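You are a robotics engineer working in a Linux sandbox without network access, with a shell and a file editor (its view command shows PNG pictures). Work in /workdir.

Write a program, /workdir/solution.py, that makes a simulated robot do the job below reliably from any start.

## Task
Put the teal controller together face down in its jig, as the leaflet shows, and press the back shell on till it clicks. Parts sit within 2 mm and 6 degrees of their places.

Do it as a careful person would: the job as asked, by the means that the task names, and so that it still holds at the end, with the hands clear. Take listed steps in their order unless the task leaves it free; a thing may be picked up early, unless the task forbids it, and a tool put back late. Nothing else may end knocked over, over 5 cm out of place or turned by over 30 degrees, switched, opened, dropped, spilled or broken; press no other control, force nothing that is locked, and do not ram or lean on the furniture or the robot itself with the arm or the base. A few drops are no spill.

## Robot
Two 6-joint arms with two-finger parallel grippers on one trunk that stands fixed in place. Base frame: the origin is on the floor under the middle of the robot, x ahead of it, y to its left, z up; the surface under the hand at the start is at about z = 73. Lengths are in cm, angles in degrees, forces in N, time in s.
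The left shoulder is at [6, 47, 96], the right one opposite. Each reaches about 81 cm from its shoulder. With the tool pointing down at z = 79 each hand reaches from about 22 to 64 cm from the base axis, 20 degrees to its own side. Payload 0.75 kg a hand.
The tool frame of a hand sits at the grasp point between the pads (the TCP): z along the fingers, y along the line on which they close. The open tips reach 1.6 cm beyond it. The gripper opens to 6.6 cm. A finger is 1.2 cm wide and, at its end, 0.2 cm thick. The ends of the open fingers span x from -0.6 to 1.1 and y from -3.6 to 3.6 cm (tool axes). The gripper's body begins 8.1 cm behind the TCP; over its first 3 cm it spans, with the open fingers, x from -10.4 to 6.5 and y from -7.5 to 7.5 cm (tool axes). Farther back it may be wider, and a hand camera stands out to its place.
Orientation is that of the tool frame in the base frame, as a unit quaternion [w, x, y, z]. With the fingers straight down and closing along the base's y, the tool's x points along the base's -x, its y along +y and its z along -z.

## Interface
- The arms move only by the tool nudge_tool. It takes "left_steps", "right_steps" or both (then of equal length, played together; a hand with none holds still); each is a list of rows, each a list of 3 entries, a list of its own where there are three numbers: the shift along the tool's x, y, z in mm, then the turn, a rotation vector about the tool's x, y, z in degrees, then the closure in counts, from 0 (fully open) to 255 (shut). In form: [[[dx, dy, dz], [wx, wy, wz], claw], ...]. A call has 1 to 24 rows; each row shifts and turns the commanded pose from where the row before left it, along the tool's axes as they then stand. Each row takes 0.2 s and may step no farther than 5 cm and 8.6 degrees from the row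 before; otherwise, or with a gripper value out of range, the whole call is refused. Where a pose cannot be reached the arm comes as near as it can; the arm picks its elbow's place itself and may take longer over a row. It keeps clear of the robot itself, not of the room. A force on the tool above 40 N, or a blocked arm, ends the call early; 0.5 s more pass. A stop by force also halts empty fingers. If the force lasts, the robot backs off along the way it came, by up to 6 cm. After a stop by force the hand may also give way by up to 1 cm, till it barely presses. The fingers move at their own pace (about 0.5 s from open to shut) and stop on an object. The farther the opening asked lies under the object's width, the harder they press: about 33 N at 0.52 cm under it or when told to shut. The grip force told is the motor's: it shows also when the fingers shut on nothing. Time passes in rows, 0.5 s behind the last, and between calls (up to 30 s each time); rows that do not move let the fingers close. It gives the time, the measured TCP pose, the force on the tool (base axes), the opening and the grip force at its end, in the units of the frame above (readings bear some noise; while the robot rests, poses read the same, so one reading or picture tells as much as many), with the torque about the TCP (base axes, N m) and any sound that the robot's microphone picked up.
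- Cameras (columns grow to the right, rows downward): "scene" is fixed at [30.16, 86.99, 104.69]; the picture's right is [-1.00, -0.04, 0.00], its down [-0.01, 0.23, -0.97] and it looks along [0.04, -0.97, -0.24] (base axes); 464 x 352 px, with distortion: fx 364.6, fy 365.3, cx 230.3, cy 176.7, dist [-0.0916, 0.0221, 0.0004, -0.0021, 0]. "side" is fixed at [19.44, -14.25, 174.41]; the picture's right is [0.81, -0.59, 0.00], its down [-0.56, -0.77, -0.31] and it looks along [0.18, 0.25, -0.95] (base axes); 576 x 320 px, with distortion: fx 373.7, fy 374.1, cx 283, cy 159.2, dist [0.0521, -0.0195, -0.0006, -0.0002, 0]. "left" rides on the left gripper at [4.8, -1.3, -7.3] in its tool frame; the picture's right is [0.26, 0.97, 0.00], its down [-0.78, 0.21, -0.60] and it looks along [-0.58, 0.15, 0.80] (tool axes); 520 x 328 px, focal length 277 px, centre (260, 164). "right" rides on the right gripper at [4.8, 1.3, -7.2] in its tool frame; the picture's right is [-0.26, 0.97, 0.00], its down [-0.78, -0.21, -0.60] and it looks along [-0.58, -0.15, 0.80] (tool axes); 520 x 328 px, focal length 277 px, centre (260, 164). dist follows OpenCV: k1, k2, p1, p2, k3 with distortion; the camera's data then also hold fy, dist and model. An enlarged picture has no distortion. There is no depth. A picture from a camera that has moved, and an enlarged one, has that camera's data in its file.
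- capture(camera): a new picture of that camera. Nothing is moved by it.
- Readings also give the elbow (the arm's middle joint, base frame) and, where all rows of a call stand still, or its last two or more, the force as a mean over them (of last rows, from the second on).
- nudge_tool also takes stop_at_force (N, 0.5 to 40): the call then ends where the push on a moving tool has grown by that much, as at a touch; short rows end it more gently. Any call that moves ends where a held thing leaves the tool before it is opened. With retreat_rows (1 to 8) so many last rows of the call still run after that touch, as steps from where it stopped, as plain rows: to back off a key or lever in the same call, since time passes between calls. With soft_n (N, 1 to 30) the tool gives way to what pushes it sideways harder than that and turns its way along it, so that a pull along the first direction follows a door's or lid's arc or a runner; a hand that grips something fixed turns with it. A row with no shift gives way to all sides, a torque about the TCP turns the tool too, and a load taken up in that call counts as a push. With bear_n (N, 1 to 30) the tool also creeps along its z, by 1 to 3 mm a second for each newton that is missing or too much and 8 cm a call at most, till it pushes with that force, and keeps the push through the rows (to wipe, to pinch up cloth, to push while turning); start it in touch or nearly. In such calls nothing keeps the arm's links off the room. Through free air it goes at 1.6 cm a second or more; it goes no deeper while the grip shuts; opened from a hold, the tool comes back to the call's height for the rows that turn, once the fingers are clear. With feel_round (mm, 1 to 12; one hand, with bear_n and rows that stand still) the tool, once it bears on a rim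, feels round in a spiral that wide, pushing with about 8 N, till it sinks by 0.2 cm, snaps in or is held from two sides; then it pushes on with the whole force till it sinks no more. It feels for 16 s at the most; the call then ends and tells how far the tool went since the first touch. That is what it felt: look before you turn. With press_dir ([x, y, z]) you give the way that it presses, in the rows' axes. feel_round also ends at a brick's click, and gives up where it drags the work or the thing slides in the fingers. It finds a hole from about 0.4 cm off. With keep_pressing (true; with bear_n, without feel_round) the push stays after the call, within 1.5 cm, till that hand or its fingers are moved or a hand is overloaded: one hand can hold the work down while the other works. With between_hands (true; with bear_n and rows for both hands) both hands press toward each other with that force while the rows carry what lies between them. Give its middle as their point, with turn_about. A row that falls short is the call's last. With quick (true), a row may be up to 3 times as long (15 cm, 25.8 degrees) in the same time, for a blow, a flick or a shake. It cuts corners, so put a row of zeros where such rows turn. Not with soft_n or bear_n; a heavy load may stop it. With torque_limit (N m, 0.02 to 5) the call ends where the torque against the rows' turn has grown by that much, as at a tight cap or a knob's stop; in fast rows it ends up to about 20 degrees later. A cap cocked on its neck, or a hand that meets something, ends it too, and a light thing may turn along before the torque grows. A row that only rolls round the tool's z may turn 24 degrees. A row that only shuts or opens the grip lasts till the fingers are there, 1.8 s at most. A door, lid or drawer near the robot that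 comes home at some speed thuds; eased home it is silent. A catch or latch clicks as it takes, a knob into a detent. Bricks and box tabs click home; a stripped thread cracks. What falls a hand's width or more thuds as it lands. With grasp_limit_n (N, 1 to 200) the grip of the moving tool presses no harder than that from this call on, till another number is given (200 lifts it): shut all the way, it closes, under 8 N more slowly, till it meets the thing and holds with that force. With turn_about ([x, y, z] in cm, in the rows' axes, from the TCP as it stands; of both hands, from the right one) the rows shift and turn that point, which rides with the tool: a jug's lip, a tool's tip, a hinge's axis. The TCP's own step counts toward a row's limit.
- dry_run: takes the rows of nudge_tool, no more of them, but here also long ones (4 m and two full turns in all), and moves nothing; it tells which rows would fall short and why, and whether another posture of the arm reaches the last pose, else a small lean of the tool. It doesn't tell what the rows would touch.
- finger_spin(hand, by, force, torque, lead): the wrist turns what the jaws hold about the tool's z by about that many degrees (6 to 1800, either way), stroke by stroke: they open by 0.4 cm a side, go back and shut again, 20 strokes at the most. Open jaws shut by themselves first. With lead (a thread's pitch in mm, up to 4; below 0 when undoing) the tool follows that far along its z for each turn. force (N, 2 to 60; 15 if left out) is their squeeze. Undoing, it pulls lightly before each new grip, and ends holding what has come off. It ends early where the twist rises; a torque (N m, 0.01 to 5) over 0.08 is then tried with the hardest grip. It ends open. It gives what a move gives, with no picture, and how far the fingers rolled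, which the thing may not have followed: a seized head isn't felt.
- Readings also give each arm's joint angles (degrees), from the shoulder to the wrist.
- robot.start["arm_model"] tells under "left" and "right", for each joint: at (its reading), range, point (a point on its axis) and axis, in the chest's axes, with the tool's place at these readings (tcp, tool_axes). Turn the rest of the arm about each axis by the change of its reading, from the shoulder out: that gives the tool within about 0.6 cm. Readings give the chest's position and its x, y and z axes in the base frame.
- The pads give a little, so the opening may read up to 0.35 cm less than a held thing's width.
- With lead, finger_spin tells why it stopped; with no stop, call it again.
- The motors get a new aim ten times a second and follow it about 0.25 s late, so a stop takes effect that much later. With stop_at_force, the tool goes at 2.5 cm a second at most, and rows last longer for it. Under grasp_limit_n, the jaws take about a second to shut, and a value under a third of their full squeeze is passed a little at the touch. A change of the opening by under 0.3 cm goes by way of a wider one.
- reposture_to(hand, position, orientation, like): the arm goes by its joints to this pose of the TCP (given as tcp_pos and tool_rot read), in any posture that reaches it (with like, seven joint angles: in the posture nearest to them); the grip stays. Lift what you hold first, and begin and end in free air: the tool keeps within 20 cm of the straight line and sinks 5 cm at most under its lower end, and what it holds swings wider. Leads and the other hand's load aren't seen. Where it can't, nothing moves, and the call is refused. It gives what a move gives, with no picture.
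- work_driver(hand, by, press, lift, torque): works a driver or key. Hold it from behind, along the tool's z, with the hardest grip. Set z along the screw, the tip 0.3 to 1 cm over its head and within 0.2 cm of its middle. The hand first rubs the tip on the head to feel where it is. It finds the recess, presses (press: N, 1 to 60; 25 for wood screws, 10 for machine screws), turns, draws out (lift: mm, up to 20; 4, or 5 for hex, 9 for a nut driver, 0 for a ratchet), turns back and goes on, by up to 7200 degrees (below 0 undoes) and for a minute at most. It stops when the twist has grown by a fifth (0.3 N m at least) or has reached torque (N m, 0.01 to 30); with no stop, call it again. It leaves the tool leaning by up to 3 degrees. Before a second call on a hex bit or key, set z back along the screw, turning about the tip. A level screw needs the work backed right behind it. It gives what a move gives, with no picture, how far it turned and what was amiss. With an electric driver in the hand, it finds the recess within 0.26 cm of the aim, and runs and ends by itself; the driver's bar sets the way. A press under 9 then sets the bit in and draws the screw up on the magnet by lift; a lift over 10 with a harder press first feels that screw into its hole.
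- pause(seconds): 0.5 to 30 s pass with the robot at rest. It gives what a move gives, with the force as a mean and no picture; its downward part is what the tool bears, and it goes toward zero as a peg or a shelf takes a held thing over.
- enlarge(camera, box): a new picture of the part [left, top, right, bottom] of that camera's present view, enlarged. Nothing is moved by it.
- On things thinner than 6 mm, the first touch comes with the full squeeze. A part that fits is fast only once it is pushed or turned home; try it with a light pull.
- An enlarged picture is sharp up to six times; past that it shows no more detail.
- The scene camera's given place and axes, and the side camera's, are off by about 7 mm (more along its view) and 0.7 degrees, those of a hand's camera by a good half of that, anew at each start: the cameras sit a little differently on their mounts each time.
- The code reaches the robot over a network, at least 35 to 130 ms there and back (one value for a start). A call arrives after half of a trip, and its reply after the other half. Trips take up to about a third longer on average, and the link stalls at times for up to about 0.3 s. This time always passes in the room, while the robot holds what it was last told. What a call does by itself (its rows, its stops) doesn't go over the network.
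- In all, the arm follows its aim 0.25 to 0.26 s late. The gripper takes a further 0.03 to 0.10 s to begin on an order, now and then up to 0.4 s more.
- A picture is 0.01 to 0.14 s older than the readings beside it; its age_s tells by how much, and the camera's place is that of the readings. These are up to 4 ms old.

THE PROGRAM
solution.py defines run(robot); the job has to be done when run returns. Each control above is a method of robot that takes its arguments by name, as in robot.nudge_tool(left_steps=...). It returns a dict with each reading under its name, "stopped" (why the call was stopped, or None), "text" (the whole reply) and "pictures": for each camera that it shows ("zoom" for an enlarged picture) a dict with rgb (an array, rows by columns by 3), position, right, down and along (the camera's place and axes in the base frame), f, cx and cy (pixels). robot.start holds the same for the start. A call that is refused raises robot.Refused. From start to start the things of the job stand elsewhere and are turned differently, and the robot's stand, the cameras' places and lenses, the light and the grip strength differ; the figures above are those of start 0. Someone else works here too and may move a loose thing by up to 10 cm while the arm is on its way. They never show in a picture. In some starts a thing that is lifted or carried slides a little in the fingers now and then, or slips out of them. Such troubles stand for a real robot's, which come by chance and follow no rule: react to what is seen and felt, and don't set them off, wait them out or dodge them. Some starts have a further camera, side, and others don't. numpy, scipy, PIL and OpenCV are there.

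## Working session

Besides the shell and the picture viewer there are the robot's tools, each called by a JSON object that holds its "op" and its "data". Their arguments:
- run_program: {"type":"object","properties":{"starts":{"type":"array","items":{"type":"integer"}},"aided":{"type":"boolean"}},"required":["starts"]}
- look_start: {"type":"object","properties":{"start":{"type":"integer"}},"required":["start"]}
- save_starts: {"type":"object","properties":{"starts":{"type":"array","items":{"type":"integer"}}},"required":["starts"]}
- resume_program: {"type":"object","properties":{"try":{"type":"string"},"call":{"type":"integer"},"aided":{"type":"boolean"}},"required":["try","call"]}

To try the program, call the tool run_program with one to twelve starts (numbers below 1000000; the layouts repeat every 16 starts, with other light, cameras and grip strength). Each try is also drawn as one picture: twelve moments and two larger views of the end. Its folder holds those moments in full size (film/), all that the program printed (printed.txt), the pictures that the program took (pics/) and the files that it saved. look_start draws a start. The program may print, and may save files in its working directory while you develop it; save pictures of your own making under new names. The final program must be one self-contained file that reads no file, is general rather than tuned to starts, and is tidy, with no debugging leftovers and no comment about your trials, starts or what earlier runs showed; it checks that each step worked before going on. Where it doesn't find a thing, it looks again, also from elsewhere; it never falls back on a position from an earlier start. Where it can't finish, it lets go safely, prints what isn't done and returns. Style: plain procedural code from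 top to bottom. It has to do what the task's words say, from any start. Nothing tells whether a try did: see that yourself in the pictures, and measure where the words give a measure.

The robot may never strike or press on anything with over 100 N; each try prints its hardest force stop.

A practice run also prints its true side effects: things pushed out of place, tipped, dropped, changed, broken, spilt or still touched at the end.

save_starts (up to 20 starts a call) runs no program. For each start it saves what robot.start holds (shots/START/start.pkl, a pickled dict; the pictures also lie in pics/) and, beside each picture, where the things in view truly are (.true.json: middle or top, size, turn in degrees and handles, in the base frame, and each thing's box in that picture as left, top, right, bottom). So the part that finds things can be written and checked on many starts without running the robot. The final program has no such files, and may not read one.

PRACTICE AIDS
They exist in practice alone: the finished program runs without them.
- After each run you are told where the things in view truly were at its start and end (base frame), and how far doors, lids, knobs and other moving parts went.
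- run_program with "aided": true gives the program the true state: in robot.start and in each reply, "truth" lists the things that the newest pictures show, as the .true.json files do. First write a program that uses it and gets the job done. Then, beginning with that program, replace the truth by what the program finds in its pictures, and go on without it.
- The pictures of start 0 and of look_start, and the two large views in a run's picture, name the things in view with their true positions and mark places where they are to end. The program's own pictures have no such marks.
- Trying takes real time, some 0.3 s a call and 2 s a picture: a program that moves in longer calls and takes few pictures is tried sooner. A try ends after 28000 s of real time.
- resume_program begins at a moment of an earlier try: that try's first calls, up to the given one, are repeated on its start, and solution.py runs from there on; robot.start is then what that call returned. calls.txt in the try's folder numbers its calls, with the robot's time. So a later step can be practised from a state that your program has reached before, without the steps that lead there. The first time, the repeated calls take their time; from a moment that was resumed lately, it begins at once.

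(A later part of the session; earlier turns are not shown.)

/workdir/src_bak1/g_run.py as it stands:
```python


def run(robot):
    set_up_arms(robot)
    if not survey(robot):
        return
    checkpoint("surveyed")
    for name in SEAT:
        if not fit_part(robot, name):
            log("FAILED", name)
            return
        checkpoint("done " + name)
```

View /workdir/v/m.png

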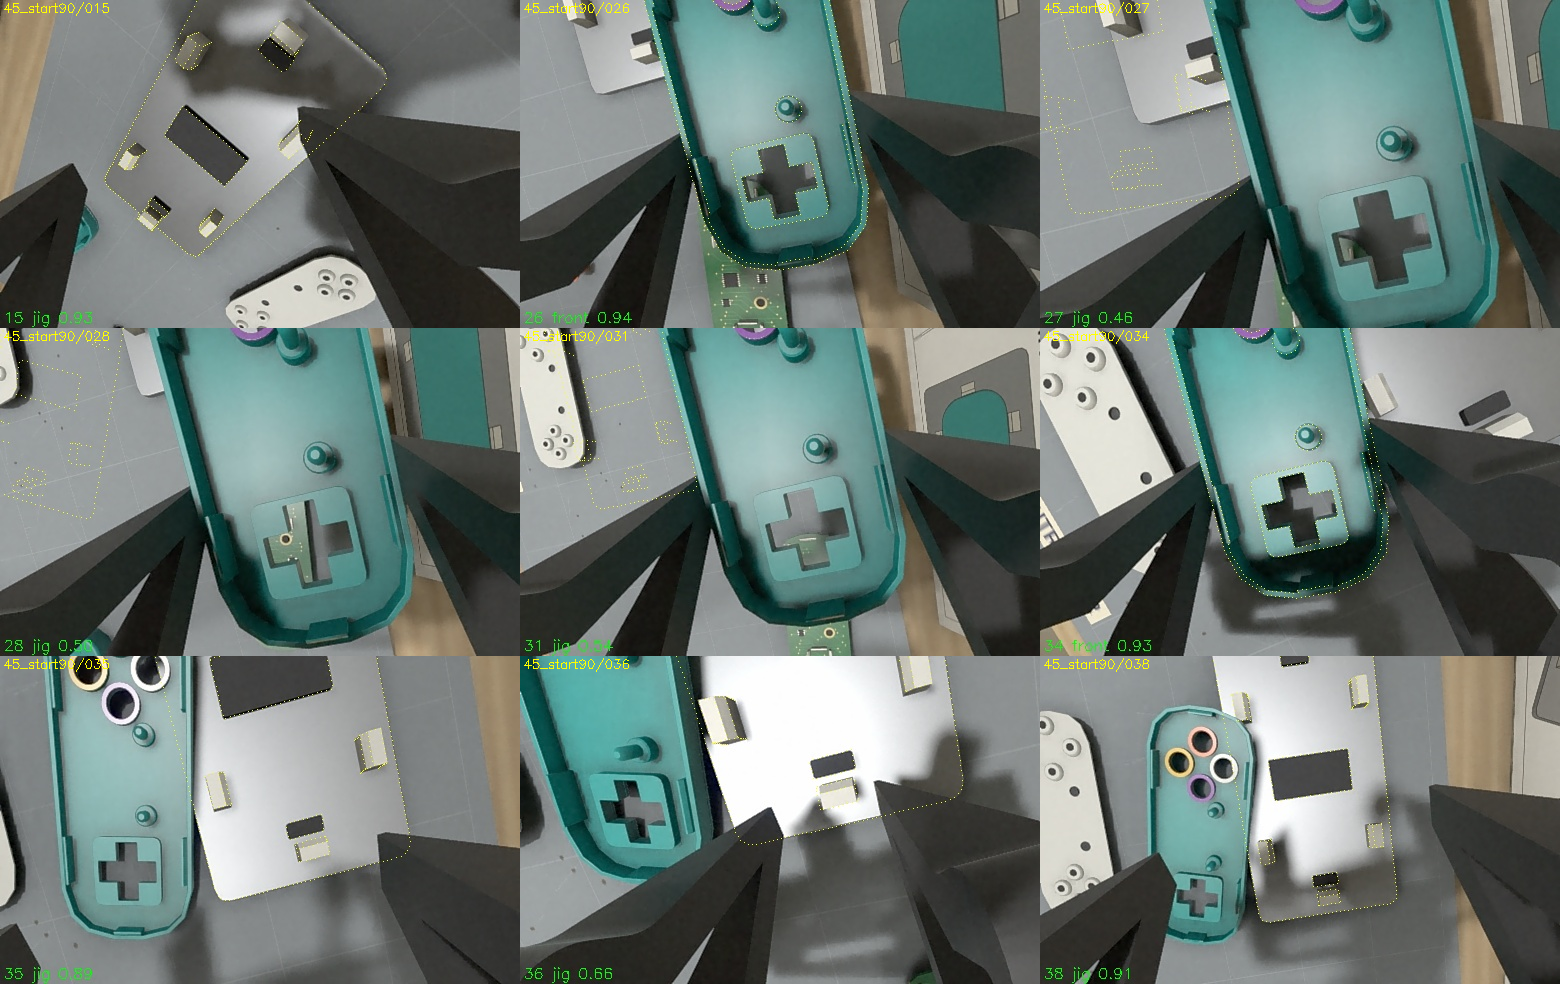

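```bash
cd /workdir && wc -l src/*.py && cat src/f_handle.py
```

```text
   311 src/a_motion.py
   205 src/b_models.py
   340 src/c_vision.py
   383 src/d_plan.py
   293 src/e_find.py
   404 src/f_handle.py
   148 src/g_run.py
  2084 total

# ---------------------------------------------------------------- handling

def widest_opening(name, tool, width):
    heights = obstacles(name)[1]
    for extra in (1.6, 1.1):
        opening = min(width + extra, FULL_OPEN)
        if finger_clearance(tool, [opening], heights) > 0:
            return opening
    return min(width + .7, FULL_OPEN)


def approach(robot, hand, name, grip, start):
    """Brings the open fingers round the thing. Returns False where it turns out to lie otherwise than planned."""
    spin = pose(v=turn_of(PLACE[name][:3, :3].T @ start[:3, :3]))

    def tool():
        T = PLACE[name] @ spin
        is_round = name in RINGS or name == "key"
        return T @ flat(0, 0, 0, twist(inv(T) @ start)[5] * is_round) @ grip["pose"]

    make_room(robot, hand)
    planned = tool()
    travel(robot, hand, raised(planned, HOVER), claw_for(widest_opening(name, planned, grip["width"])))
    if not examine(robot, hand, name, PLACE[name]):
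        STATUS[name] = "lost"
        return False
    change = twist(inv(planned) @ tool())
    if norm(change[:3]) > 2 or norm(change[3:]) > 12 or np.isinf(strain(hand, tool())):
        log("lies otherwise", change)
        return False
    tips = apply(tool(), finger_points(grip["width"]))[:, 2].min()
    top = apply(PLACE[name], MODEL[name]["skin"])[:, 2].max()
    settle(robot, hand, raised(tool(), np.clip(top - tips, 0, 1.3) + .3), (.3, .15, .3, 2.5), PINCH)
    if not examine(robot, hand, name, PLACE[name], .6):
        lift(robot, hand, HOVER)
        return False
    settled = settle(robot, hand, tool(), (.12, .05 if name in RINGS else .1, .07, 2), PINCH)
    if name in ("sheet", "board") and clearance(tool(), finger_points(grip["width"]), ROOM["ground"]) < .1:
        sink(robot, hand, .4)
    return settled


def check_load(robot, hand):
    """Looks how the hand's load sits in the fingers, and notes that. Returns whether it showed there."""
    arm = ARM[hand]
    name, tool = arm["load"], tool_at(hand)
    pinched = apply(inv(arm["gripped"]), PINCH)

    def look(angles, slack, reach):
        poses = [tool @ pose(PINCH, (0, angle, 0)) @ pose(-np.array(PINCH)) @ arm["held"] for angle in angles]
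        found = glance(robot, hand, name, [(turned(name, T, 4), slack, .04 * (len(poses) > 1)) for T in poses], reach, .6)
        if found:       # it can't move along the closing line, and any other long way needs a clear sighting
            spot = apply(inv(tool) @ found["pose"], pinched)
            if abs(spot[1]) < .35 and (found["quality"] > .72 or norm(spot - apply(arm["held"], pinched)) < .35):
                return found
        return None

    tilt = .4 if name in RINGS or name == "motor" else 2
    found = look([0], [.2, .2, .2, tilt, tilt, 6], .3)
    if not found or found["quality"] < .8 and not is_small(name):
        found = max(found, look([0, -13, 13, -26, 26, -40, 40], [.5, .5, .5, 6, 6, 10], 1.2), key=lambda f: f["quality"] if f else 0)
    if found:
        held = inv(tool_at(hand, found["view"]["q"])) @ found["pose"]
        if is_small(name):      # a picture tells the distance of a small thing less well than the grip did
            ray = (PINCH - mount(hand)[:3, 3]) / norm(PINCH - mount(hand)[:3, 3])
            held = pose(-ray * np.clip(.7 * ray @ (apply(held, pinched) - PINCH), -.2, .2)) @ held
        if name == "key" and arm["held"] is not arm["gripped"]:     # only the first look has bare mat behind its cross
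            held = held @ flat(0, 0, 0, -yaw_of(inv(arm["held"]) @ held))
        log("held change", twist(inv(arm["held"]) @ held), "opening", arm["opening"])
        arm["held"] = held
    return bool(found)


def let_go(robot, hand, status="loose", rise=HOVER):
    """Opens the fingers a little and draws them off upward."""
    arm = ARM[hand]
    narrow = status == "laid" and arm["load"] in ("sheet", "board")     # wider fingers would wedge in the shell
    note_release(hand, status)
    set_fingers(robot, hand, arm["opening"] + .34 if narrow else arm["width"] + .6)
    lift(robot, hand, rise)


def pick(robot, hand, name, grip, start):
    """Takes the thing up, and puts it back if it slides to the fingertips. Returns whether the hand holds it."""
    arm, before = ARM[hand], PLACE[name]
    askew = name == "back" and distance_to_seat(name) < 1.5
    if not approach(robot, hand, name, grip, start):
        return False
    if askew:       # the shell hides the jig, which was last seen together with it
        relative = twist(inv(before) @ PLACE["jig"])
        PLACE["jig"] = flat(*PLACE[name][:3, 3], yaw_of(PLACE[name])) @ flat(*relative[:3], yaw_of(inv(before) @ PLACE["jig"]))
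    set_fingers(robot, hand, 0, grasp_limit_n=grip["squeeze"])
    held = nearest_twin(name, inv(tool_at(hand)) @ PLACE[name], inv(grip["pose"]))
    held[1, 3] = inv(grip["pose"])[1, 3]
    log("shut", arm["opening"], STATE["last"][hand + "_finger_force"], "grip error", twist(grip["pose"] @ held))
    arm.update(load=name, held=held, gripped=held, width=grip["width"])
    if name in ("sheet", "board") and abs(PLACE[name][2, 3] - MAT_TOP - .9) < .35 and distance_to_seat(name) > 8:
        np.maximum.at(ROOM["ground"], cells_of(apply(PLACE[name], MODEL[name]["skin"] * [1, .6, 0])), MAT_TOP + .9)
    if abs(arm["opening"] - grip["width"] + .1) < .45:
        lift(robot, hand, 1.5)
        if check_load(robot, hand) and apply(arm["held"] @ inv(held), PINCH)[2] < PINCH[2] + .4:
            return True
        lift(robot, hand, PLACE[name][2, 3] - (tool_at(hand) @ arm["held"])[2, 3])
    let_go(robot, hand)
    return False


def put_down(robot, hand):
    """Sets the held thing down where it can be taken up again in a better grip, or else where it was taken from."""
    arm, name = ARM[hand], ARM[hand]["load"]
    lift(robot, hand, 1)
    grip = dict(pose=inv(arm["held"]) @ pose((0, 0, -1)), width=arm["width"], cost=0)
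    stop = plan_stop(name, tool_at(hand) @ arm["held"], obstacles(), [grip], hand)[4]
    log("STOP", stop if stop is None else stop[:3, 3])
    stop = on_ground(name, PLACE[name]) if stop is None else stop
    stop = twins(name, stop)[grip_costs(hand, name, stop, [grip], obstacles()).argmin()]
    travel(robot, hand, raised(stop, 2.5) @ inv(arm["held"]))
    check_load(robot, hand)
    settle(robot, hand, raised(stop, .5) @ inv(arm["held"]), (.4, .4, .2, 3), arm["held"][:3, 3])
    sink(robot, hand, .9)
    ease(robot, hand)
    log("put down at", (tool_at(hand) @ arm["held"])[:3, 3])
    let_go(robot, hand)


def shove(robot, name, dearest):
    """Pushes a thing that is hard to take to where it isn't. Returns False where all ways to cost more than dearest."""
    cost, hand, first, last, end = plan_shove(name)
    log("SHOVE", name, cost, hand, dearest)
    if cost >= dearest:
        return False
    before = PLACE[name]
    make_room(robot, hand)
    travel(robot, hand, raised(first, HOVER), claw=250)
    examine(robot, hand, name, before)
    shift = pose(centre(name, PLACE[name]) - centre(name, before))
    settle(robot, hand, shift @ raised(first, .5), (.3, .3, .2, 3), TIP)
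    settle(robot, hand, shift @ first, (.3, .3, .1, 3), TIP)
    follow(robot, hand, line(hand, tool_at(hand), shift @ last), .6)
    PLACE[name], STATUS[name] = shift @ end, "lost"
    follow(robot, hand, line(hand, tool_at(hand), pose((first - last)[:3, 3] / 5 + [0, 0, HOVER]) @ tool_at(hand)), 1)
    return True


def shift_jig(robot):
    """Slides the jig a little, by one of its posts, if its seats are hard to reach. Returns whether it set about it."""
    goal = handier_place()
    if goal is None:
        return False
    cost, hand, grip, start = best_move("jig", on_ground("jig", PLACE["jig"]), goal, obstacles("jig"), GRIPS["jig"])
    if np.isfinite(cost) and approach(robot, hand, "jig", grip, start):
        set_fingers(robot, hand, 0, grasp_limit_n=grip["squeeze"])
        move = flat(*goal[:2, 3], 0, yaw_of(goal)) @ inv(flat(*PLACE["jig"][:2, 3], 0, yaw_of(PLACE["jig"])))
        before = tool_at(hand)
        follow(robot, hand, line(hand, before, move @ before), .5)
        PLACE["jig"] = tool_at(hand) @ inv(before) @ PLACE["jig"]
        set_fingers(robot, hand, grip["width"] + 1)
        lift(robot, hand, HOVER)
        look_aslant(robot, hand, centre("jig", PLACE["jig"]))
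        if not examine(robot, hand, "jig", PLACE["jig"], 3):
            STATUS["jig"] = "lost"
        ROOM["left at"] = PLACE["jig"]
        log("DRAGGED", twist(inv(goal) @ PLACE["jig"]))
    return np.isfinite(cost)


def vantage(hand, over):
    """A tool pose near over from which the jig shows past the hand's load, and the load not against its seat."""
    view = dict(wide_view(hand), opening=ARM[hand]["opening"])
    view["free"] = unhidden(view)
    hide_load(view)
    P = apply(PLACE["jig"], MODEL["jig"]["skin"][::97])
    shifts = np.array(list(itertools.product(range(-12, 13, 2), range(-12, 13, 2), (0, 2, 5))))
    shifts = shifts[norm(shifts[:, :2], axis=1) > 2.5]
    tools = np.array([pose(shift) @ over for shift in shifts])
    share = np.array([in_sight(view, apply(inv(T @ mount(hand)), P), ()).mean() for T in tools])
    cost = strain(hand, tools) / 2 + norm(shifts, axis=1) / 2 + 40 * np.maximum(.55 - share, 0)
    return tools[(cost + 99 * (clearance(tools, hand_points(hand), obstacles()[2]) < 1)).argmin()]


def sight_jig_again(robot, hand, reach=2, spin=8):
    """Looks whether the jig stands about where it stood, and notes its pose."""
    guesses = turned("jig", levelled("jig", PLACE["jig"]), spin)
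    found = glance(robot, hand, "jig", [(guesses, [.5, .5, .1, .2, .2, 2], 0)], reach, .5)
    if not found or found["seen"] < (.67 if reach < 5 else .75):
        return False
    log("jig change", twist(inv(PLACE["jig"]) @ found["pose"]))
    PLACE["jig"] = found["pose"]
    return True


def regain_jig(robot, hand):
    """Looks for the jig all round the place where it stood, past what the hand holds."""
    last, over = PLACE["jig"], raised(tool_at(hand), 6)
    for shift in at(np.r_[[[0, 0]], circle(0, 0, 7, 5)], 0):
        PLACE["jig"] = pose(shift) @ last
        travel(robot, hand, vantage(hand, over))
        if sight_jig_again(robot, hand, 12, 45):
            return True
    PLACE["jig"] = last
    return False


def sight_seat(robot, hand, name):
    """Refines the pose of what the held part goes into, from just above it. Returns whether it showed."""
    view = snap(robot, hand, corners(name, goal_of(name), 2.5))
    hide_load(view)
    holder, T = SEAT[name][0], inv(camera(view)) @ PLACE["jig"]
    T, seen, share, _ = fit(view, MODEL["jig"], T, [.1, .1, .05, .2, .2, .5], .2)
    shown(view, MODEL["jig"], T, "seat change %s seen %.2f share %.2f" % (twist(inv(PLACE["jig"]) @ camera(view) @ T), seen, share))
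    if is_small(name):
        own = dict(MODEL["jig"], edges=apply(FITTED[holder], MODEL[holder]["edges"]))
        T = fit(view, own, T, [.04, .04, .03, .2, .2, .4], .05)[0]
    if seen > .62:
        PLACE["jig"] = camera(view) @ T
    return seen > .62 or share < .03


def downhill(hand):
    """The way that the load goes, per degree, when only the shoulder lowers the arm."""
    return hand_jacobian(hand, ARM[hand]["held"][:3, 3] if ARM[hand]["load"] else TIP)[:3, 1]


def sink(robot, hand, depth):
    """Lowers the load by the shoulder alone, which stops at a light touch."""
    slide(robot, hand, np.array([0, -depth / downhill(hand)[2], 0, 0, 0, 0]), .5, free=False)


def rub(robot, hand, shift, radius, depth):
    """Circles the load about a point that lies shift (x, y) away, bearing down lightly as if to sink by depth."""
    arm = ARM[hand]
    J = hand_jacobian(hand, arm["held"][:3, 3]) * [1, 0, 0, 1, 1, 1] * np.array([1, 1, .3, .05, .05, .1])[:, None]
    sideways = np.linalg.solve(J.T @ J + np.eye(6) * 1e-4, J.T)[:, :2]
    path = np.vstack([circle(*shift, radius, 8), circle(*shift, radius / 2, 4), shift]) @ sideways.T
    aims = arm["q"] + arm["sag"] + path + np.sign(np.diff(path, axis=0, prepend=0).round(3)) * DRAG
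    send(robot, hand, aims + [0, DRAG[1] - depth / downhill(hand)[2], 0, 0, 0, 0])


def feel_in(robot, hand, name, spin):
    """Lowers the held part onto its seat, again and again till it goes in. Returns whether it did."""
    arm, (_, _, entry, inside, release) = ARM[hand], SEAT[name]
    point = arm["held"][:3, 3]

    def off():
        return (tool_at(hand) @ arm["held"] - goal_of(name))[:3, 3]

    def move_to(height, centring):
        shift = np.r_[-centring * off()[:2], height - off()[2], 0, 0, 0]
        slide(robot, hand, np.linalg.solve(hand_jacobian(hand, point), shift), .5, free=False)

    for dither in ((0, 0), (0, 0), (.12, 0), (-.12, 0), (0, .07), (0, -.07)):
        if not sight_seat(robot, hand, name):
            return False
        way, aside = downhill(hand), turn([0, 0, yaw_of(tool_at(hand))])[:, :2] @ dither
        above = pose(way * .3 / way[2] + aside) @ raised(goal_of(name) @ spin, entry) @ inv(arm["held"])
        settle(robot, hand, above, (.06, .06, .12, 1.5 if is_small(name) else .6), point, way)
        log("before", off() - [0, 0, entry])
        sink(robot, hand, off()[2] - entry + .4)
        log("after", off() - [0, 0, entry], arm["force"])
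        if off()[2] > entry - .12 and name != "key":
            rub(robot, hand, -off()[:2], .1, off()[2] - entry + .45)
            log("rubbed", off() - [0, 0, entry], arm["force"])
        for _ in range(2):
            if inside - .03 < off()[2] < entry - .1:
                move_to(min(release, inside - .15), .7)
                log("further", off() - [0, 0, entry], arm["force"])
        if off()[2] < inside and sight_seat(robot, hand, name) and off()[2] < inside + .05 and norm(off()[:2]) < .35:
            log("seen at", off() - [0, 0, entry])
            for _ in range(3):
                if off()[2] > release + .12 or off()[2] < release - .08 and name in ("sheet", "board"):
                    move_to(release, 0)
            log("down", off() - [0, 0, entry], arm["force"])
            return True
        sink(robot, hand, off()[2] - entry - .35)
    return False


def hook_on(robot, hand, spin):
    """Sets the back shell down a little beyond its place with its far corner low, draws it against the tabs and levels it."""
    arm, goal, way = ARM[hand], goal_of("back") @ spin, downhill(hand)
    point, far = arm["held"][:3, 3], np.sign(goal[:3, :2].T @ (goal[:3, 3] - SHOULDER[hand]))

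    def tool(beyond, slope, yaw):
        return goal @ pose((*far * beyond, beyond), (-2.5 * far[1] * slope, 1.3 * far[0] * slope, yaw)) @ inv(arm["held"])

    if not settle(robot, hand, pose(way * .35 / way[2]) @ tool(.3, 1, 0), (.1, .1, .12, .7), point, way):
        return False
    log("above", twist(inv(goal) @ tool_at(hand) @ arm["held"]), far)
    sink(robot, hand, .6)
    log("sunk", twist(inv(goal) @ tool_at(hand) @ arm["held"]), arm["force"])
    CLICKS.clear()
    for slope, along, across, down in ((1, 1.5, 3, 2), (1, 3, 3, 2), (.7, 3, 3, 2), (.35, 3, 3, 2), (0, 3, 3, 2), (0, -1.5, -1.5, 3), (0, 0, 0, 8)):
        if not CLICKS:
            lead = arm["sag"] + bearing(hand, point, goal[:3, :3] @ [-far[0] * along, -far[1] * across, -down])
            send(robot, hand, np.repeat([joints_for(hand, tool(0, slope, yaw)) + lead for yaw in (1.2, -1.2, 0)], 2, 0), give=6)
            log("stroke", twist(inv(goal) @ tool_at(hand) @ arm["held"]), arm["force"])
    ease(robot, hand)
    return True


def insert(robot, hand, name):
    """Carries the held part to its seat and lets it go in there. Returns whether it did."""
    arm, (_, _, entry, _, release) = ARM[hand], SEAT[name]

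    def tool(height):
        return raised(goal_of(name) @ spin, entry + height) @ inv(arm["held"])

    for _ in range(3):
        grip = dict(pose=inv(arm["held"]), width=arm["width"])
        cost = grip_costs(hand, name, raised(goal_of(name), release), [grip], obstacles())[:, 0]
        cost = np.minimum(cost, 50 + grip_costs(hand, name, goal_of(name), [grip])[:, 0])
        spin = twins(name, np.eye(4))[cost.argmin()]
        if np.isinf(cost.min()):
            return False
        if name != "back" or distance_to_seat(name) > 1.5:
            travel(robot, hand, vantage(hand, tool(2.5)))
            if not check_load(robot, hand):
                return False
            if not sight_jig_again(robot, hand):
                if not regain_jig(robot, hand):
                    STATUS["jig"] = "lost"
                    return False
                continue
        travel(robot, hand, tool(2))
        checkpoint("over " + name)
        settle(robot, hand, tool(.6), (.2, .2, .25, 2), arm["held"][:3, 3])
        if hook_on(robot, hand, spin) if name == "back" else feel_in(robot, hand, name, spin):
            let_go(robot, hand, "laid", 2.5)
            return True
        lift(robot, hand, 2)
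        if is_small(name):      # it may sit askew in the fingers, which pictures hardly show
            break
    return False


def sight_in_seat(robot, hand, name):
    """Finds the jig and then the part at its seat, from where the hand is. Returns the part's sighting or None."""
    seat = inv(PLACE["jig"]) @ nearest_twin(name, goal_of(name), PLACE[name])
    view, whole = snap(robot, hand, corners("jig", PLACE["jig"], 1)), joined(MODEL["jig"], MODEL[name], seat)
    own = dict(whole, edges=whole["edges"][:-len(MODEL[name]["edges"])])
    T, seen, share = max((fit(view, own, inv(camera(view)) @ PLACE["jig"] @ pose(shift), [.4, .4, .3, 1, 1, 2], .3)[:3]
                          for shift in at(np.r_[[[0, 0]], circle(0, 0, .4, 6)], 0)), key=lambda f: f[1])
    shown(view, own, T, "under %s seen %.2f share %.2f" % (twist(inv(PLACE["jig"]) @ camera(view) @ T), seen, share))
    if seen < .6:
        return None
    PLACE["jig"] = camera(view) @ T
    goal = PLACE["jig"] @ seat
    amiss = [raised(goal, h) for h in (.3, .7)]
    if is_small(name):
        amiss += [raised(goal, SEAT[name][2] - .3) @ pose(v=tip) for tip in at(np.r_[circle(0, 0, 24, 6), circle(0, 0, 46, 8)], 0)]
    return glance(robot, hand, name, [(turned(name, goal, 3), [.1, .1, .05, .5, .5, 4], 0)]
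                  + [([T], [.2, .2, .3, 8, 8, 4], .04) for T in amiss], .4, .6)


def check_seat(robot, name):
    """Looks whether the part sits right, from a second side if in doubt; if so it becomes a part of the jig."""
    hand, eyes = min(HANDS, key=lambda hand: norm((tool_at(hand) - PLACE["jig"])[:3, 3])), []
    for _ in range(2):
        look_aslant(robot, hand, (centre(name, goal_of(name)) + centre("jig", PLACE["jig"])) / 2, eyes)
        eyes.append((tool_at(hand) @ mount(hand))[:3, 3])
        found = sight_in_seat(robot, hand, name)
        if not found:
            continue
        # Distance is the least sure part of a sighting, so the part is slid along the line of sight to its seat's height.
        PLACE[name], ray = found["pose"], centre(name, found["pose"]) - eyes[-1]
        goal = nearest_twin(name, goal_of(name), PLACE[name])
        high = (inv(goal) @ PLACE[name])[2, 3]
        miss = twist(inv(goal) @ pose(-ray * high / ray[2]) @ PLACE[name])
        log("SEATED", name, miss, "%.2f" % high, STATE["truth"].get(name, {}).get("foot_top_z"), STATE["truth"].get(name, {}).get("tilt"))
        if found["seen"] > .72 and norm(miss[:2]) < (.22 if is_small(name) else .3) and abs(high) < .35 and norm(miss[3:5]) < 4 + 3 * (name == "back"):
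            seat = inv(PLACE["jig"]) @ goal
            return fix_on_jig(name, seat @ flat(*miss[:2], 0, miss[5]) if name in ("sheet", "board") else seat)
    STATUS[name] = "loose" if found else "lost"


def fix_on_jig(name, seat):
    FITTED[name], STATUS[name], MODEL["jig"] = seat, "fitted", joined(MODEL["jig"], MODEL[name], seat)
    del PLACE[name]


def take_off_jig(name, status):
    """Makes a part count as a thing of its own again."""
    PLACE[name], STATUS[name], MODEL["jig"] = goal_of(name), status, jig_model()
    del FITTED[name]
    for other in list(FITTED)[1:]:
        MODEL["jig"] = joined(MODEL["jig"], MODEL[other], FITTED[other])


def press(robot, point, force):
    """Presses on a point from above with shut fingers."""
    tools = fingertip_poses(point)
    costs = [strain(hand, tools) + strain(hand, raised(tools, HOVER)) / 4 + 30 * (1 + tools[:, 2, 2])
             + norm(joints_for(hand, tools) - ARM[hand]["q"], axis=1) / 100 for hand in HANDS]
    k, best = np.unravel_index(np.nan_to_num(costs, nan=np.inf).argmin(), (2, len(tools)))
    hand, tool, arm = HANDS[k], tools[best], ARM[HANDS[k]]
    make_room(robot, hand)
    travel(robot, hand, raised(tool, 2), claw=250)
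    settle(robot, hand, raised(tool, .5), (.3, .3, .2, 3), TIP)
    sink(robot, hand, .9)
    for share in (.3, .7, 1, 0):
        send(robot, hand, [arm["q"] + arm["sag"] + bearing(hand, TIP, [0, 0, -force * share])], .5, give=9)
        log("PRESS", share * force, apply(tool_at(hand), TIP) - point, arm["force"])
    lift(robot, hand, HOVER)
```

```bash
cd /workdir && cat src/g_run.py
```

```text
# ---------------------------------------------------------------- the job

def recover(robot):
    """Gets the hands into free air after a mishap."""
    for hand, arm in ARM.items():
        if arm["troubled"]:
            arm["troubled"] = False
            ease(robot, hand)
            lift(robot, hand, 2.5)


def fetch(robot, name):
    """Takes a loose part a step toward its seat."""
    awkward = least_cost(name, raised(goal_of(name), SEAT[name][4]), fitting(name), obstacles(name)) > 10
    if (awkward or name == "front") and shift_jig(robot):
        return
    cost, hand, grip, start, stop = plan_move(name)
    log("PLAN", name, "%.1f" % cost, hand, grip and "lean %.0f" % (np.arcsin(grip["pose"][2, 0]) / RAD), grip and grip["width"], stop if stop is None else stop[:2, 3])
    if np.isinf(cost):
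        if not shove(robot, name, cost):        # it may lie otherwise than it seemed to
            STATUS[name] = "laid" if distance_to_seat(name) < .3 else "lost"
        return
    taking = least_cost(name, start, GRIPS[name], obstacles(name))
    if taking > 16 and distance_to_seat(name) > 3 and shove(robot, name, taking - 5):
        return
    grip["cost"] += .5      # so that another try, if one is needed, goes a little otherwise
    if pick(robot, hand, name, grip, start) and stop is not None:
        put_down(robot, hand)


def busy_hand():
    return next((hand for hand in HANDS if ARM[hand]["load"]), None)


def bring_out(robot, name):
    """Moves a part to a free place now if the filled jig would hem it in."""
    for _ in range(4):
        with suppress(Mishap):
            recover(robot)
            if busy_hand():
                put_down(robot, busy_hand())
            elif STATUS[name] == "loose" and hemmed_in(name):
                cost, hand, grip, start, _ = plan_stop(name, on_ground(name, PLACE[name]), obstacles(name), GRIPS[name])
                log("PLAN", name, "OUT %.1f" % cost, hand)
                if np.isfinite(cost) and pick(robot, hand, name, grip, start):
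                    put_down(robot, hand)
            else:
                return


def next_step(robot, name):
    """Does what the part's present state calls for. Returns False where a thing can't be found."""
    recover(robot)
    hand = busy_hand()
    if hand:
        if ARM[hand]["load"] != name or not insert(robot, hand, name):
            put_down(robot, hand)
    elif STATUS["jig"] == "lost":
        return search(robot, "jig")
    elif STATUS[name] == "lost":
        return search(robot, name)
    elif STATUS[name] == "laid":
        check_seat(robot, name)
    else:
        fetch(robot, name)
    return True


def fit_part(robot, name):
    """Gets one part into its seat. Returns whether it sits there."""
    misses = 0
    for _ in range(40):
        if STATUS[name] == "fitted" or misses == 2:
            break
        with suppress(Mishap):
            misses += not next_step(robot, name)
    return STATUS[name] == "fitted"


def press_home(robot):
    """Presses the back shell down: in the middle, and at its ends if it hasn't clicked yet. Returns whether it has."""
    for x in (0, 4, -4):
        with suppress(Mishap):
            recover(robot)
            press(robot, apply(goal_of("back"), [x, 0, 1.7]), 20)
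        if CLICKS:
            return True
    return False


def get_ready(robot):
    """Surveys the table, afresh if that fails. Returns whether the jig was found."""
    for _ in range(3):
        with suppress(Mishap):
            recover(robot)
            if survey(robot):
                return True
    return False


def assemble(robot):
    """Does the job. Returns whether it is done."""
    if not get_ready(robot):
        return False
    checkpoint("surveyed")
    for name in list(SEAT)[1:]:
        bring_out(robot, name)
    for name in SEAT:
        if not fit_part(robot, name):
            return False
        checkpoint("done " + name)
    for _ in range(5):
        if press_home(robot):
            return True
        take_off_jig("back", "loose")
        if not fit_part(robot, "back"):
            break
    return False


def clear_hands(robot):
    """Puts down whatever is still held and takes both hands away."""
    for _ in range(3):
        with suppress(Mishap, robot.Refused):
            recover(robot)
            for hand in HANDS:
                if ARM[hand]["load"]:
                    put_down(robot, hand)
                park(robot, hand)
            return


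def run(robot):
    set_up_arms(robot)
    try:
        done = assemble(robot)
    except Exception as error:
        log("CRASH", traceback.format_exc())
        print("The work was cut short:", repr(error))
        done = False
    clear_hands(robot)
    if done:
        print("The controller is put together and its back shell has clicked home.")
    else:
        missing = ", ".join(part for part in SEAT if part not in FITTED)
        print("Not done: the back shell hasn't clicked home." + (" Parts that aren't in: " + missing if missing else ""))
```

```bash
cd /workdir && cat src/c_vision.py
```

```text
# ---------------------------------------------------------------- seeing

WIDTH, HEIGHT = 520, 328
# colour: (its hue, the spread of that, the saturation at which it begins to count)
HUES = {"teal": (172, 20, .14), "green": (130, 28, .14), "orange": (21, 11, .14), "yellow": (44, 11, .14),
        "amber": (40, 14, .14), "purple": (285, 30, .06), "wood": (33, 18, .14)}
COLOURS = list(HUES) + ["white", "dark"]


def nominal_mount(hand):
    s = -1 if hand == "left" else 1
    right, along = np.array([-.256 * s, .96668, 0]), np.array([-.5768, -.15275 * s, .80248])
    M = pose((4.835, 1.279 * s, -7.259))
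    M[:3, :3] = np.c_[right, np.cross(along, right), along]
    return M


def mount(hand):
    return nominal_mount(hand) @ pose(ARM[hand]["cal"][12:15], ARM[hand]["cal"][15:])


def camera(view):
    return tool_at(view["hand"], view["q"]) @ mount(view["hand"])


def pixels(view, C):
    """Picture positions of points in the camera's frame."""
    return view["centre"] + view["f"] * C[..., :2] / np.maximum(C[..., 2:], .5)


def wide_view(hand):
    return dict(hand=hand, f=ARM[hand]["focal"], centre=np.array([WIDTH, HEIGHT]) / 2, q=ARM[hand]["q"])


def unhidden(view):
    """Mask of the picture's parts that the fingers leave free."""
    mask = np.ones((HEIGHT, WIDTH), np.uint8)
    to_camera = inv(mount(view["hand"]))
    for side in (1, -1):
        finger = np.vstack([finger_section(z, view["opening"], side) for z in (1.6, -5.5)])
        y = view["opening"] / 2
        root = [[x, side * (y + dy), z] for x, z in ((2.25, -3.6), (3.1, -5.9), (-2, -5.9)) for dy in (.5, 4)]
        for solid in (finger, root):
            hull = cv2.convexHull(np.clip(pixels(view, apply(to_camera, solid)), -2e4, 2e4).astype(np.int32))
            cv2.fillConvexPoly(mask, hull, 0)
    margin = int(3 + view["f"] * .004)
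    return cv2.erode(mask, np.ones((2 * margin + 1,) * 2), borderValue=0)


def denoised(rgb):
    """The picture with its grain smoothed away wherever nothing stands out from that."""
    image = np.array(rgb, np.float32)
    grey = image.mean(2)
    grain = np.median(abs(grey[:, 4:] + grey[:, :-4] - 2 * grey[:, 2:-2])) / 1.54
    mean = cv2.GaussianBlur(image, (0, 0), 1.5)
    variance = (cv2.GaussianBlur(image ** 2, (0, 0), 1.5) - mean ** 2).mean(2, keepdims=True)
    return mean + (image - mean) * np.clip(1 - grain ** 2 / (abs(variance) + 1e-3), 0, 1)


def snap(robot, hand, points=None, margin=12):
    """A picture of the hand's camera, enlarged around the given points of the room if there are any."""
    arm = ARM[hand]
    zoom = 1
    if points is not None:
        wide = wide_view(hand)
        u = np.clip(pixels(wide, apply(inv(camera(wide)), points)), 0, (WIDTH, HEIGHT))
        zoom = np.clip(min((WIDTH, HEIGHT) / (np.ptp(u, axis=0) + 2 * margin)), 1, 6)
        half = np.array([WIDTH, HEIGHT]) / zoom / 2
        middle = np.clip((u.min(0) + u.max(0)) / 2, half, (WIDTH, HEIGHT) - half)
    if zoom > 1.1:
        picture = robot.enlarge(camera=hand, box=[round(v) for v in np.r_[middle - half, middle + half]])["pictures"]["zoom"]
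    else:
        picture = robot.capture(camera=hand)["pictures"][hand]
    # The picture's own place is a fresher reading of the joints, but lies a steady bit off the tool's.
    T = pose(picture["position"])
    T[:3, :3] = np.c_[picture["right"], picture["down"], picture["along"]]
    T = T @ inv(nominal_mount(hand))
    if arm["fresh"]:
        arm["shifts"].append(T[:3, 3] - chain(hand, arm["q"])[0][:3, 3])
    T[:3, 3] -= np.median(arm["shifts"], 0)
    arm["q"], arm["fresh"] = joints_for(hand, base_error(hand, arm["cal"]) @ T) + arm["cal"][:6], False
    view = dict(hand=hand, q=arm["q"].copy(), opening=arm["opening"], f=picture["f"],
                centre=np.array([picture["cx"], picture["cy"]]), image=denoised(picture["rgb"]))
    view["free"] = unhidden(view)
    return view


def hide_load(view):
    """Takes what the hand holds out of the view's free part."""
    arm = ARM[view["hand"]]
    u = pixels(view, apply(inv(mount(view["hand"])) @ arm["held"], MODEL[arm["load"]]["skin"]))
    hull = cv2.convexHull(np.clip(u, -2e4, 2e4).astype(np.int32))
    cv2.fillConvexPoly(view["free"], hull, 0)
    cv2.polylines(view["free"], [hull], True, 0, int(4 + view["f"] * .025))


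def blocked(m, P, eye):
    """Which of the points P the thing m hides from the eye, both in its own frame."""
    ray = (eye - P) / norm(eye - P, axis=1)[:, None] + 1e-9
    ends = np.stack([(m["size"] * [-1, -1, 0] - P) / ray, (m["size"] - P) / ray])
    near, far = np.maximum(ends.min(0).max(1), .05), ends.max(0).min(1)
    hit = np.flatnonzero(far > near)
    t = near[hit, None] + np.minimum(far - near, 5)[hit, None] * np.linspace(0, 1, 50)
    Q = P[hit, None] + ray[hit, None] * t[..., None]
    j, i = np.moveaxis(((Q[..., :2] + m["size"][:2] + .1) * CELLS).astype(int), -1, 0)
    out = np.zeros(len(P), bool)
    out[hit] = ((Q[..., 2] < m["high"][i, j] - .01) & (Q[..., 2] > m["low"][i, j] + .01)).any(1)
    return out


def edge_points(m, eye, step):
    """Points on the edges that show from the eye, and the edges' directions, in the thing's frame."""
    edges = m["edges"]
    for r, z0, z1 in m["drums"]:
        a = np.arctan2(eye[1], eye[0]) + np.array([1, -1]) * np.arccos(min(1, r / (norm(eye[:2]) + 1e-9)))
        edges = np.r_[edges, posts(r * np.c_[np.cos(a), np.sin(a)], z0, z1)]
    span = edges[:, 1] - edges[:, 0]
    length = norm(span, axis=1)
    way = span / (length[:, None] + 1e-9)
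    along = np.arange(step / 2, length.sum(), step)
    k = np.searchsorted(length.cumsum(), along)
    P, way = edges[k, 1] - way[k] * (length.cumsum()[k] - along)[:, None], way[k]
    ray = (eye - P) / norm(eye - P, axis=1)[:, None]
    shows = abs((ray * way).sum(1)) < .97
    if "high" in m:
        shows &= ~blocked(m, P, eye)
    return P[shows], way[shows]


def in_sight(view, C, covers):
    """Which points of the camera's frame are in the picture and hidden neither by fingers nor by covers."""
    u = np.clip(pixels(view, C), 0, (WIDTH - 1, HEIGHT - 1)).astype(int)
    good = (view["free"][u[:, 1], u[:, 0]] > 0) & (C[:, 2] > 1)
    for name, T in covers:
        good &= ~blocked(MODEL[name], apply(inv(T), C), inv(T)[:3, 3])
    return good


def edges_across(image, u, normal, reach):
    """Offsets and strengths (0 to 1) of the sharp edges met along each normal."""
    steps = np.arange(-reach - 4, reach + 5)
    line = 0
    for aside in (-1.5, 0, 1.5):
        q = (u[:, None] + normal[:, None] * steps[:, None] + aside * normal[:, None, ::-1] * [1, -1] - .5).astype(np.float32)
        line = line + cv2.remap(image, q[..., 0], q[..., 1], cv2.INTER_LINEAR, borderMode=cv2.BORDER_REPLICATE) / 3
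    slope, drift = (line[:, 5:-3] - line[:, 3:-5]) / 2, (line[:, 8:] - line[:, :-8]) / 8
    size = norm(slope, axis=2)
    sharp = (norm(slope - drift, axis=2) / ((line[:, 5:-3] + line[:, 3:-5]).mean(2) / 2 + 20))[:, 1:-1]
    before, here, after = size[:, :-2], size[:, 1:-1], size[:, 2:]
    peak = (here >= before) & (here > after)
    fine = .5 * (before - after) / np.minimum(before - 2 * here + after, -1e-6)
    return steps[5:-5] + peak * fine, peak * sharp ** 2 / (sharp ** 2 + .05 ** 2)


def fit(view, m, T0, slack, doubt, covers=()):
    """Lays the model's edges on the picture's, beginning at the pose T0 in the camera's frame.

    slack: how far T0 may be off (cm, degrees, own axes); doubt: the same in the picture (cm).
    Returns the pose, how well its edges were seen (0.35 to 1), the share of them in sight and the fit's information.
    """
    T, scale = T0, view["f"] / norm(T0[:3, 3])
    prior = 1 / np.array(slack, float) ** 2
    widths = np.geomspace(max(1.5, min(doubt * scale, 14)), 1, 5)
    for n, width in enumerate(np.r_[np.repeat(widths, 2), 1]):
        if n % 4 == 0:
            P, way = edge_points(m, inv(T)[:3, 3], max(3.5 / scale, norm(np.diff(m["edges"], axis=1), axis=2).sum() / 700))
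            good = in_sight(view, apply(T, P), covers)
            if good.sum() < 12:
                return T0, 0, 0, np.zeros((6, 6))
            P, way = P[good], way[good]
        C = apply(T, P)
        u = pixels(view, C)
        normal = (pixels(view, apply(T, P + way * .01)) - u)[:, ::-1] * [1, -1]
        normal /= norm(normal, axis=1)[:, None] + 1e-9
        offsets, strengths = edges_across(view["image"], u, normal, int(3 * width) + 3)
        pull = strengths * np.exp(-.5 * (offsets / width) ** 2)
        total = pull.sum(1)
        weight = total / (total + .15)
        row = (np.c_[normal, -(normal * C[:, :2]).sum(1) / C[:, 2]] * view["f"] / C[:, 2:]) @ T[:3, :3]
        J = np.c_[row, np.cross(P, row) * RAD]
        JW = J.T * weight / (width ** 2 * max(1, len(P) / 150))
        gradient = JW @ ((pull * offsets).sum(1) / (total + 1e-9)) - prior * twist(inv(T0) @ T)
        step = np.linalg.solve(JW @ J + np.diag(prior), gradient)
        T = T @ pose(step[:3], step[3:])
    return T, np.maximum(weight, .35).mean(), good.mean(), JW @ J


def colour_maps(image):
    """How much each pixel has of each of COLOURS."""
    hue, saturation, _ = cv2.split(cv2.cvtColor(np.maximum(image, 0) + 4, cv2.COLOR_RGB2HSV))
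    maps = [np.clip((saturation - pale) / (pale + .1), 0, 1) * np.exp(-(wrap(hue - middle) / width) ** 2)
            for middle, width, pale in HUES.values()]
    return maps + [np.log(image.min(2) + 12) / .6, -np.log(image.max(2) + 12) / .6]


def paint_score(m, mean_of):
    """How well the colours suit the model; mean_of(colour, points) averages a colour map."""
    return sum(np.clip(mean_of(colour, inside) - mean_of(colour, outside), -.5, .8) / .8
               for colour, inside, outside in m["paints"]) / len(m["paints"])


def paint_match(view, m, T, covers=()):
    def mean_of(colour, P):
        C = apply(T, P)
        good = in_sight(view, C, covers)
        u = np.clip(pixels(view, C[good] if good.any() else C), 0, (WIDTH - 1, HEIGHT - 1)).astype(int)
        return view["colours"][COLOURS.index(colour)][u[:, 1], u[:, 0]].mean()

    if "colours" not in view:
        view["colours"] = colour_maps(cv2.GaussianBlur(view["image"], (0, 0), 1) * ARM[view["hand"]]["balance"])
    return paint_score(m, mean_of)


def top_view(views, middle, span, cell):
    """Edge maps (eight directions) and colour maps of the views as seen from above.

    They lie on the level plane through middle and reach span (x, y) from it.
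    """
    half = np.ceil(np.array(span) / cell).astype(int)
    corner, level, fine = middle[:2] - (half + .5) * cell, middle[2], 3
    total = np.zeros((8 + len(COLOURS), *(2 * half[::-1] + 1)), np.float32)
    weights = np.zeros_like(total[0])

    def project(view, first, last, fine):
        X, Y = np.meshgrid(*[corner[k] + (np.arange(first[k] * fine, last[k] * fine) + .5) * cell / fine for k in (0, 1)])
        C = apply(inv(camera(view)), np.dstack([X, Y, X * 0 + level]))
        u = (pixels(view, C) - .5).astype(np.float32)
        steep = (camera(view)[2, 3] - level) / norm(C, axis=2)
        return u, (cv2.remap(view["free"], u, None, cv2.INTER_NEAREST) * (C[..., 2] > 1) * (steep > .3)).astype(np.float32), steep

    for view in views:
        _, free, steep = project(view, (0, 0), 2 * half + 1, 1)
        weight = (free * steep ** 10).astype(np.float32)
        j, i, w, h = cv2.boundingRect((weight > weight.max() * (.03 if len(views) > 1 else 0)).astype(np.uint8))
        if w == 0:
            continue
        blur = .4 * view["f"] * cell / fine * steep[free > 0].max() / (camera(view)[2, 3] - level)
        u, free, _ = project(view, (j, i), (j + w, i + h), fine)
        top = cv2.remap(cv2.GaussianBlur(view["image"], (0, 0), max(blur, .5)) * ARM[view["hand"]]["balance"],
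                        u, None, cv2.INTER_LINEAR, borderMode=cv2.BORDER_REPLICATE)
        sharp = cv2.GaussianBlur(top, (0, 0), .7) - .8 * cv2.GaussianBlur(top, (0, 0), 3)
        gx, gy = (cv2.Sobel(sharp, -1, *d) / (8 * (top.mean(2, keepdims=True) + 20)) for d in ((1, 0), (0, 1)))
        xx, yy, xy = (gx * gx).sum(2), (gy * gy).sum(2), (gx * gy).sum(2)
        maps = []
        for a in np.arange(8, dtype=np.float32) * np.pi / 4:
            energy = np.maximum((xx - yy) * np.cos(a) + 2 * xy * np.sin(a) - .4 * (xx + yy), 0)
            maps.append(2 * cv2.dilate(energy / (energy + .025 ** 2) * free, None))
        part = np.s_[..., i:i + h, j:j + w]
        total[part] += [cv2.resize(M, (w, h), interpolation=cv2.INTER_AREA) * weight[part] for M in maps + colour_maps(top)]
        weights[part] += weight[part]
    total /= weights + np.float32(1e-12)
    for k, M in enumerate(total):
        if k < 8:
            M[:] = cv2.GaussianBlur(M, (0, 0), .7) - cv2.GaussianBlur(M, (0, 0), 5)
        elif weights.any():
            M[weights == 0] = np.median(M[weights > 0])
    eye = camera(views[0])[:3, 3] if len(views) == 1 else np.r_[middle[:2], 900]
    return dict(maps=total, corner=corner, level=level, cell=cell, eye=eye)


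def scan(top, m, guesses, reach, taken=(), keep=1):
    """Slides each guessed pose by up to reach (x, y) over a top view. Returns the best (score, pose) pairs.

    taken: (name, pose) of things on whose ground it isn't looked for.
    """
    M, cell, eye = top["maps"], top["cell"], top["eye"]
    steps = np.ceil(np.array(reach) / cell).astype(int)

    def on_plane(Q):
        return (eye + (Q - eye) * (top["level"] - eye[2]) / (Q[:, 2:] - eye[2]))[:, :2]

    def mean_over(channels, Q):
        first = np.clip(((on_plane(Q) - top["corner"]) / cell).astype(int) - steps, 0, M.shape[:0:-1] - 2 * steps - 1)
        return sum(M[k, i:i + 2 * steps[1] + 1, j:j + 2 * steps[0] + 1] for k, (j, i) in zip(channels, first)) / max(len(Q), 1)

    shifts = np.dstack(np.meshgrid(*[np.arange(-s, s + 1) * cell for s in steps]))
    best, which = np.full(shifts.shape[:2], -9.), np.zeros(shifts.shape[:2], int)
    for n, T in enumerate(guesses):
        P, way = edge_points(m, apply(inv(T), eye), max(cell * .7, norm(np.diff(m["edges"], axis=1), axis=2).sum() / 220))
        d = on_plane(apply(T, P + way * .01)) - on_plane(apply(T, P))
        score = mean_over(np.round(np.arctan2(d[:, 0], -d[:, 1]) / np.pi * 8).astype(int) % 8, apply(T, P))
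        score = (1 - m["painted"]) * score + m["painted"] * paint_score(m, lambda c, Q: mean_over([8 + COLOURS.index(c)] * len(Q), apply(T, Q)))
        which[score > best], best = n, np.maximum(score, best)
    for name, T in taken:
        local = apply(inv(T), np.dstack([guesses[0][:2, 3] + shifts, np.full(best.shape, T[2, 3])]))
        best[(abs(local[..., :2]) < MODEL[name]["size"][:2] + .3).all(2)] = -9
    found = []
    for _ in range(keep):
        i, j = np.unravel_index(best.argmax(), best.shape)
        if best[i, j] > 0:
            found.append((best[i, j], pose((*shifts[i, j], 0)) @ guesses[which[i, j]]))
        best[norm(shifts - shifts[i, j], axis=2) < min(m["size"][1], max(reach) / 4 + .2)] = -9
    return found


# ---------------------------------------------------------------- calibration
# Per arm: six joint offsets, the shoulder's offset and the camera's offset on its mount.

CAL_SPREAD = np.array([2.5] * 6 + [.5, .5, 1, .6, .6, .6] + [.3] * 3 + [.6] * 3)
SIGHTINGS = []      # (hand, joint readings, spot or None for the fingers, pose in the camera's frame, information)
SPOTS = []          # [pose, height it rests at, name] of things while they lay still


def note_sighting(view, spot, T, information):
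    floor = np.diag(np.array([.02, .02, .03, .12, .12, .08]) ** 2)
    SIGHTINGS.append((view["hand"], view["q"], spot, T, inv(inv(information + np.eye(6) * 1e-6) + floor)))


def calibrate(rounds=2):
    """Finds the offsets that make all sightings agree, with the things lying level at their heights."""
    first = {hand: 18 * k for k, hand in enumerate(HANDS)}
    for n in range(rounds):
        A, b = np.zeros((36 + 6 * len(SPOTS),) * 2), np.zeros(36 + 6 * len(SPOTS))
        terms = [(first[hand] + np.arange(18), np.eye(18), -ARM[hand]["cal"], np.diag(CAL_SPREAD ** -2.)) for hand in HANDS]
        for k, (T, height, _) in enumerate(SPOTS):
            level = turn_of(T[:3, :3].T @ turn([0, 0, yaw_of(T)]))
            terms.append((36 + 6 * k + np.arange(6), np.eye(6), np.r_[0, 0, height - T[2, 3], level], np.diag([1e-4, 1e-4, 400, 40, 40, 1e-4])))
        for hand, q, spot, T, information in SIGHTINGS:
            cal, J = ARM[hand]["cal"], np.zeros((6, 24))
            J[:, 12:18] = adjoint(inv(T))
            if spot is None:
                miss, spot = twist(inv(mount(hand) @ T)), 0
            else:
                tool = chain(hand, q + cal[:6])[0]
                seen = tool @ mount(hand) @ T
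                J[:, :6] = np.kron(np.eye(2), seen[:3, :3].T) @ jacobian(hand, q + cal[:6], seen[:3, 3])
                J[:, 6:12], J[:, 18:] = adjoint(inv(seen) @ pose(SHOULDER[hand])), -np.eye(6)
                miss = twist(inv(base_error(hand, cal) @ seen) @ SPOTS[spot][0])
            outlier = miss @ information @ miss / (25 * 30 ** max(0, rounds - n - 2))
            columns = np.r_[first[hand] + np.arange(18), 36 + 6 * spot + np.arange(6)][:len(b) - 18]
            terms.append((columns, J[:, :len(columns)], miss, information / (1 + outlier)))
        for columns, J, miss, information in terms:
            A[np.ix_(columns, columns)] += J.T @ information @ J
            b[columns] += J.T @ information @ miss
        step = np.linalg.solve(A, b)
        for hand in HANDS:
            ARM[hand]["cal"] = ARM[hand]["cal"] + step[first[hand]:first[hand] + 18]
        for spot, x in zip(SPOTS, step[36:].reshape(-1, 6)):
            spot[0] = spot[0] @ pose(x[:3], x[3:])
```

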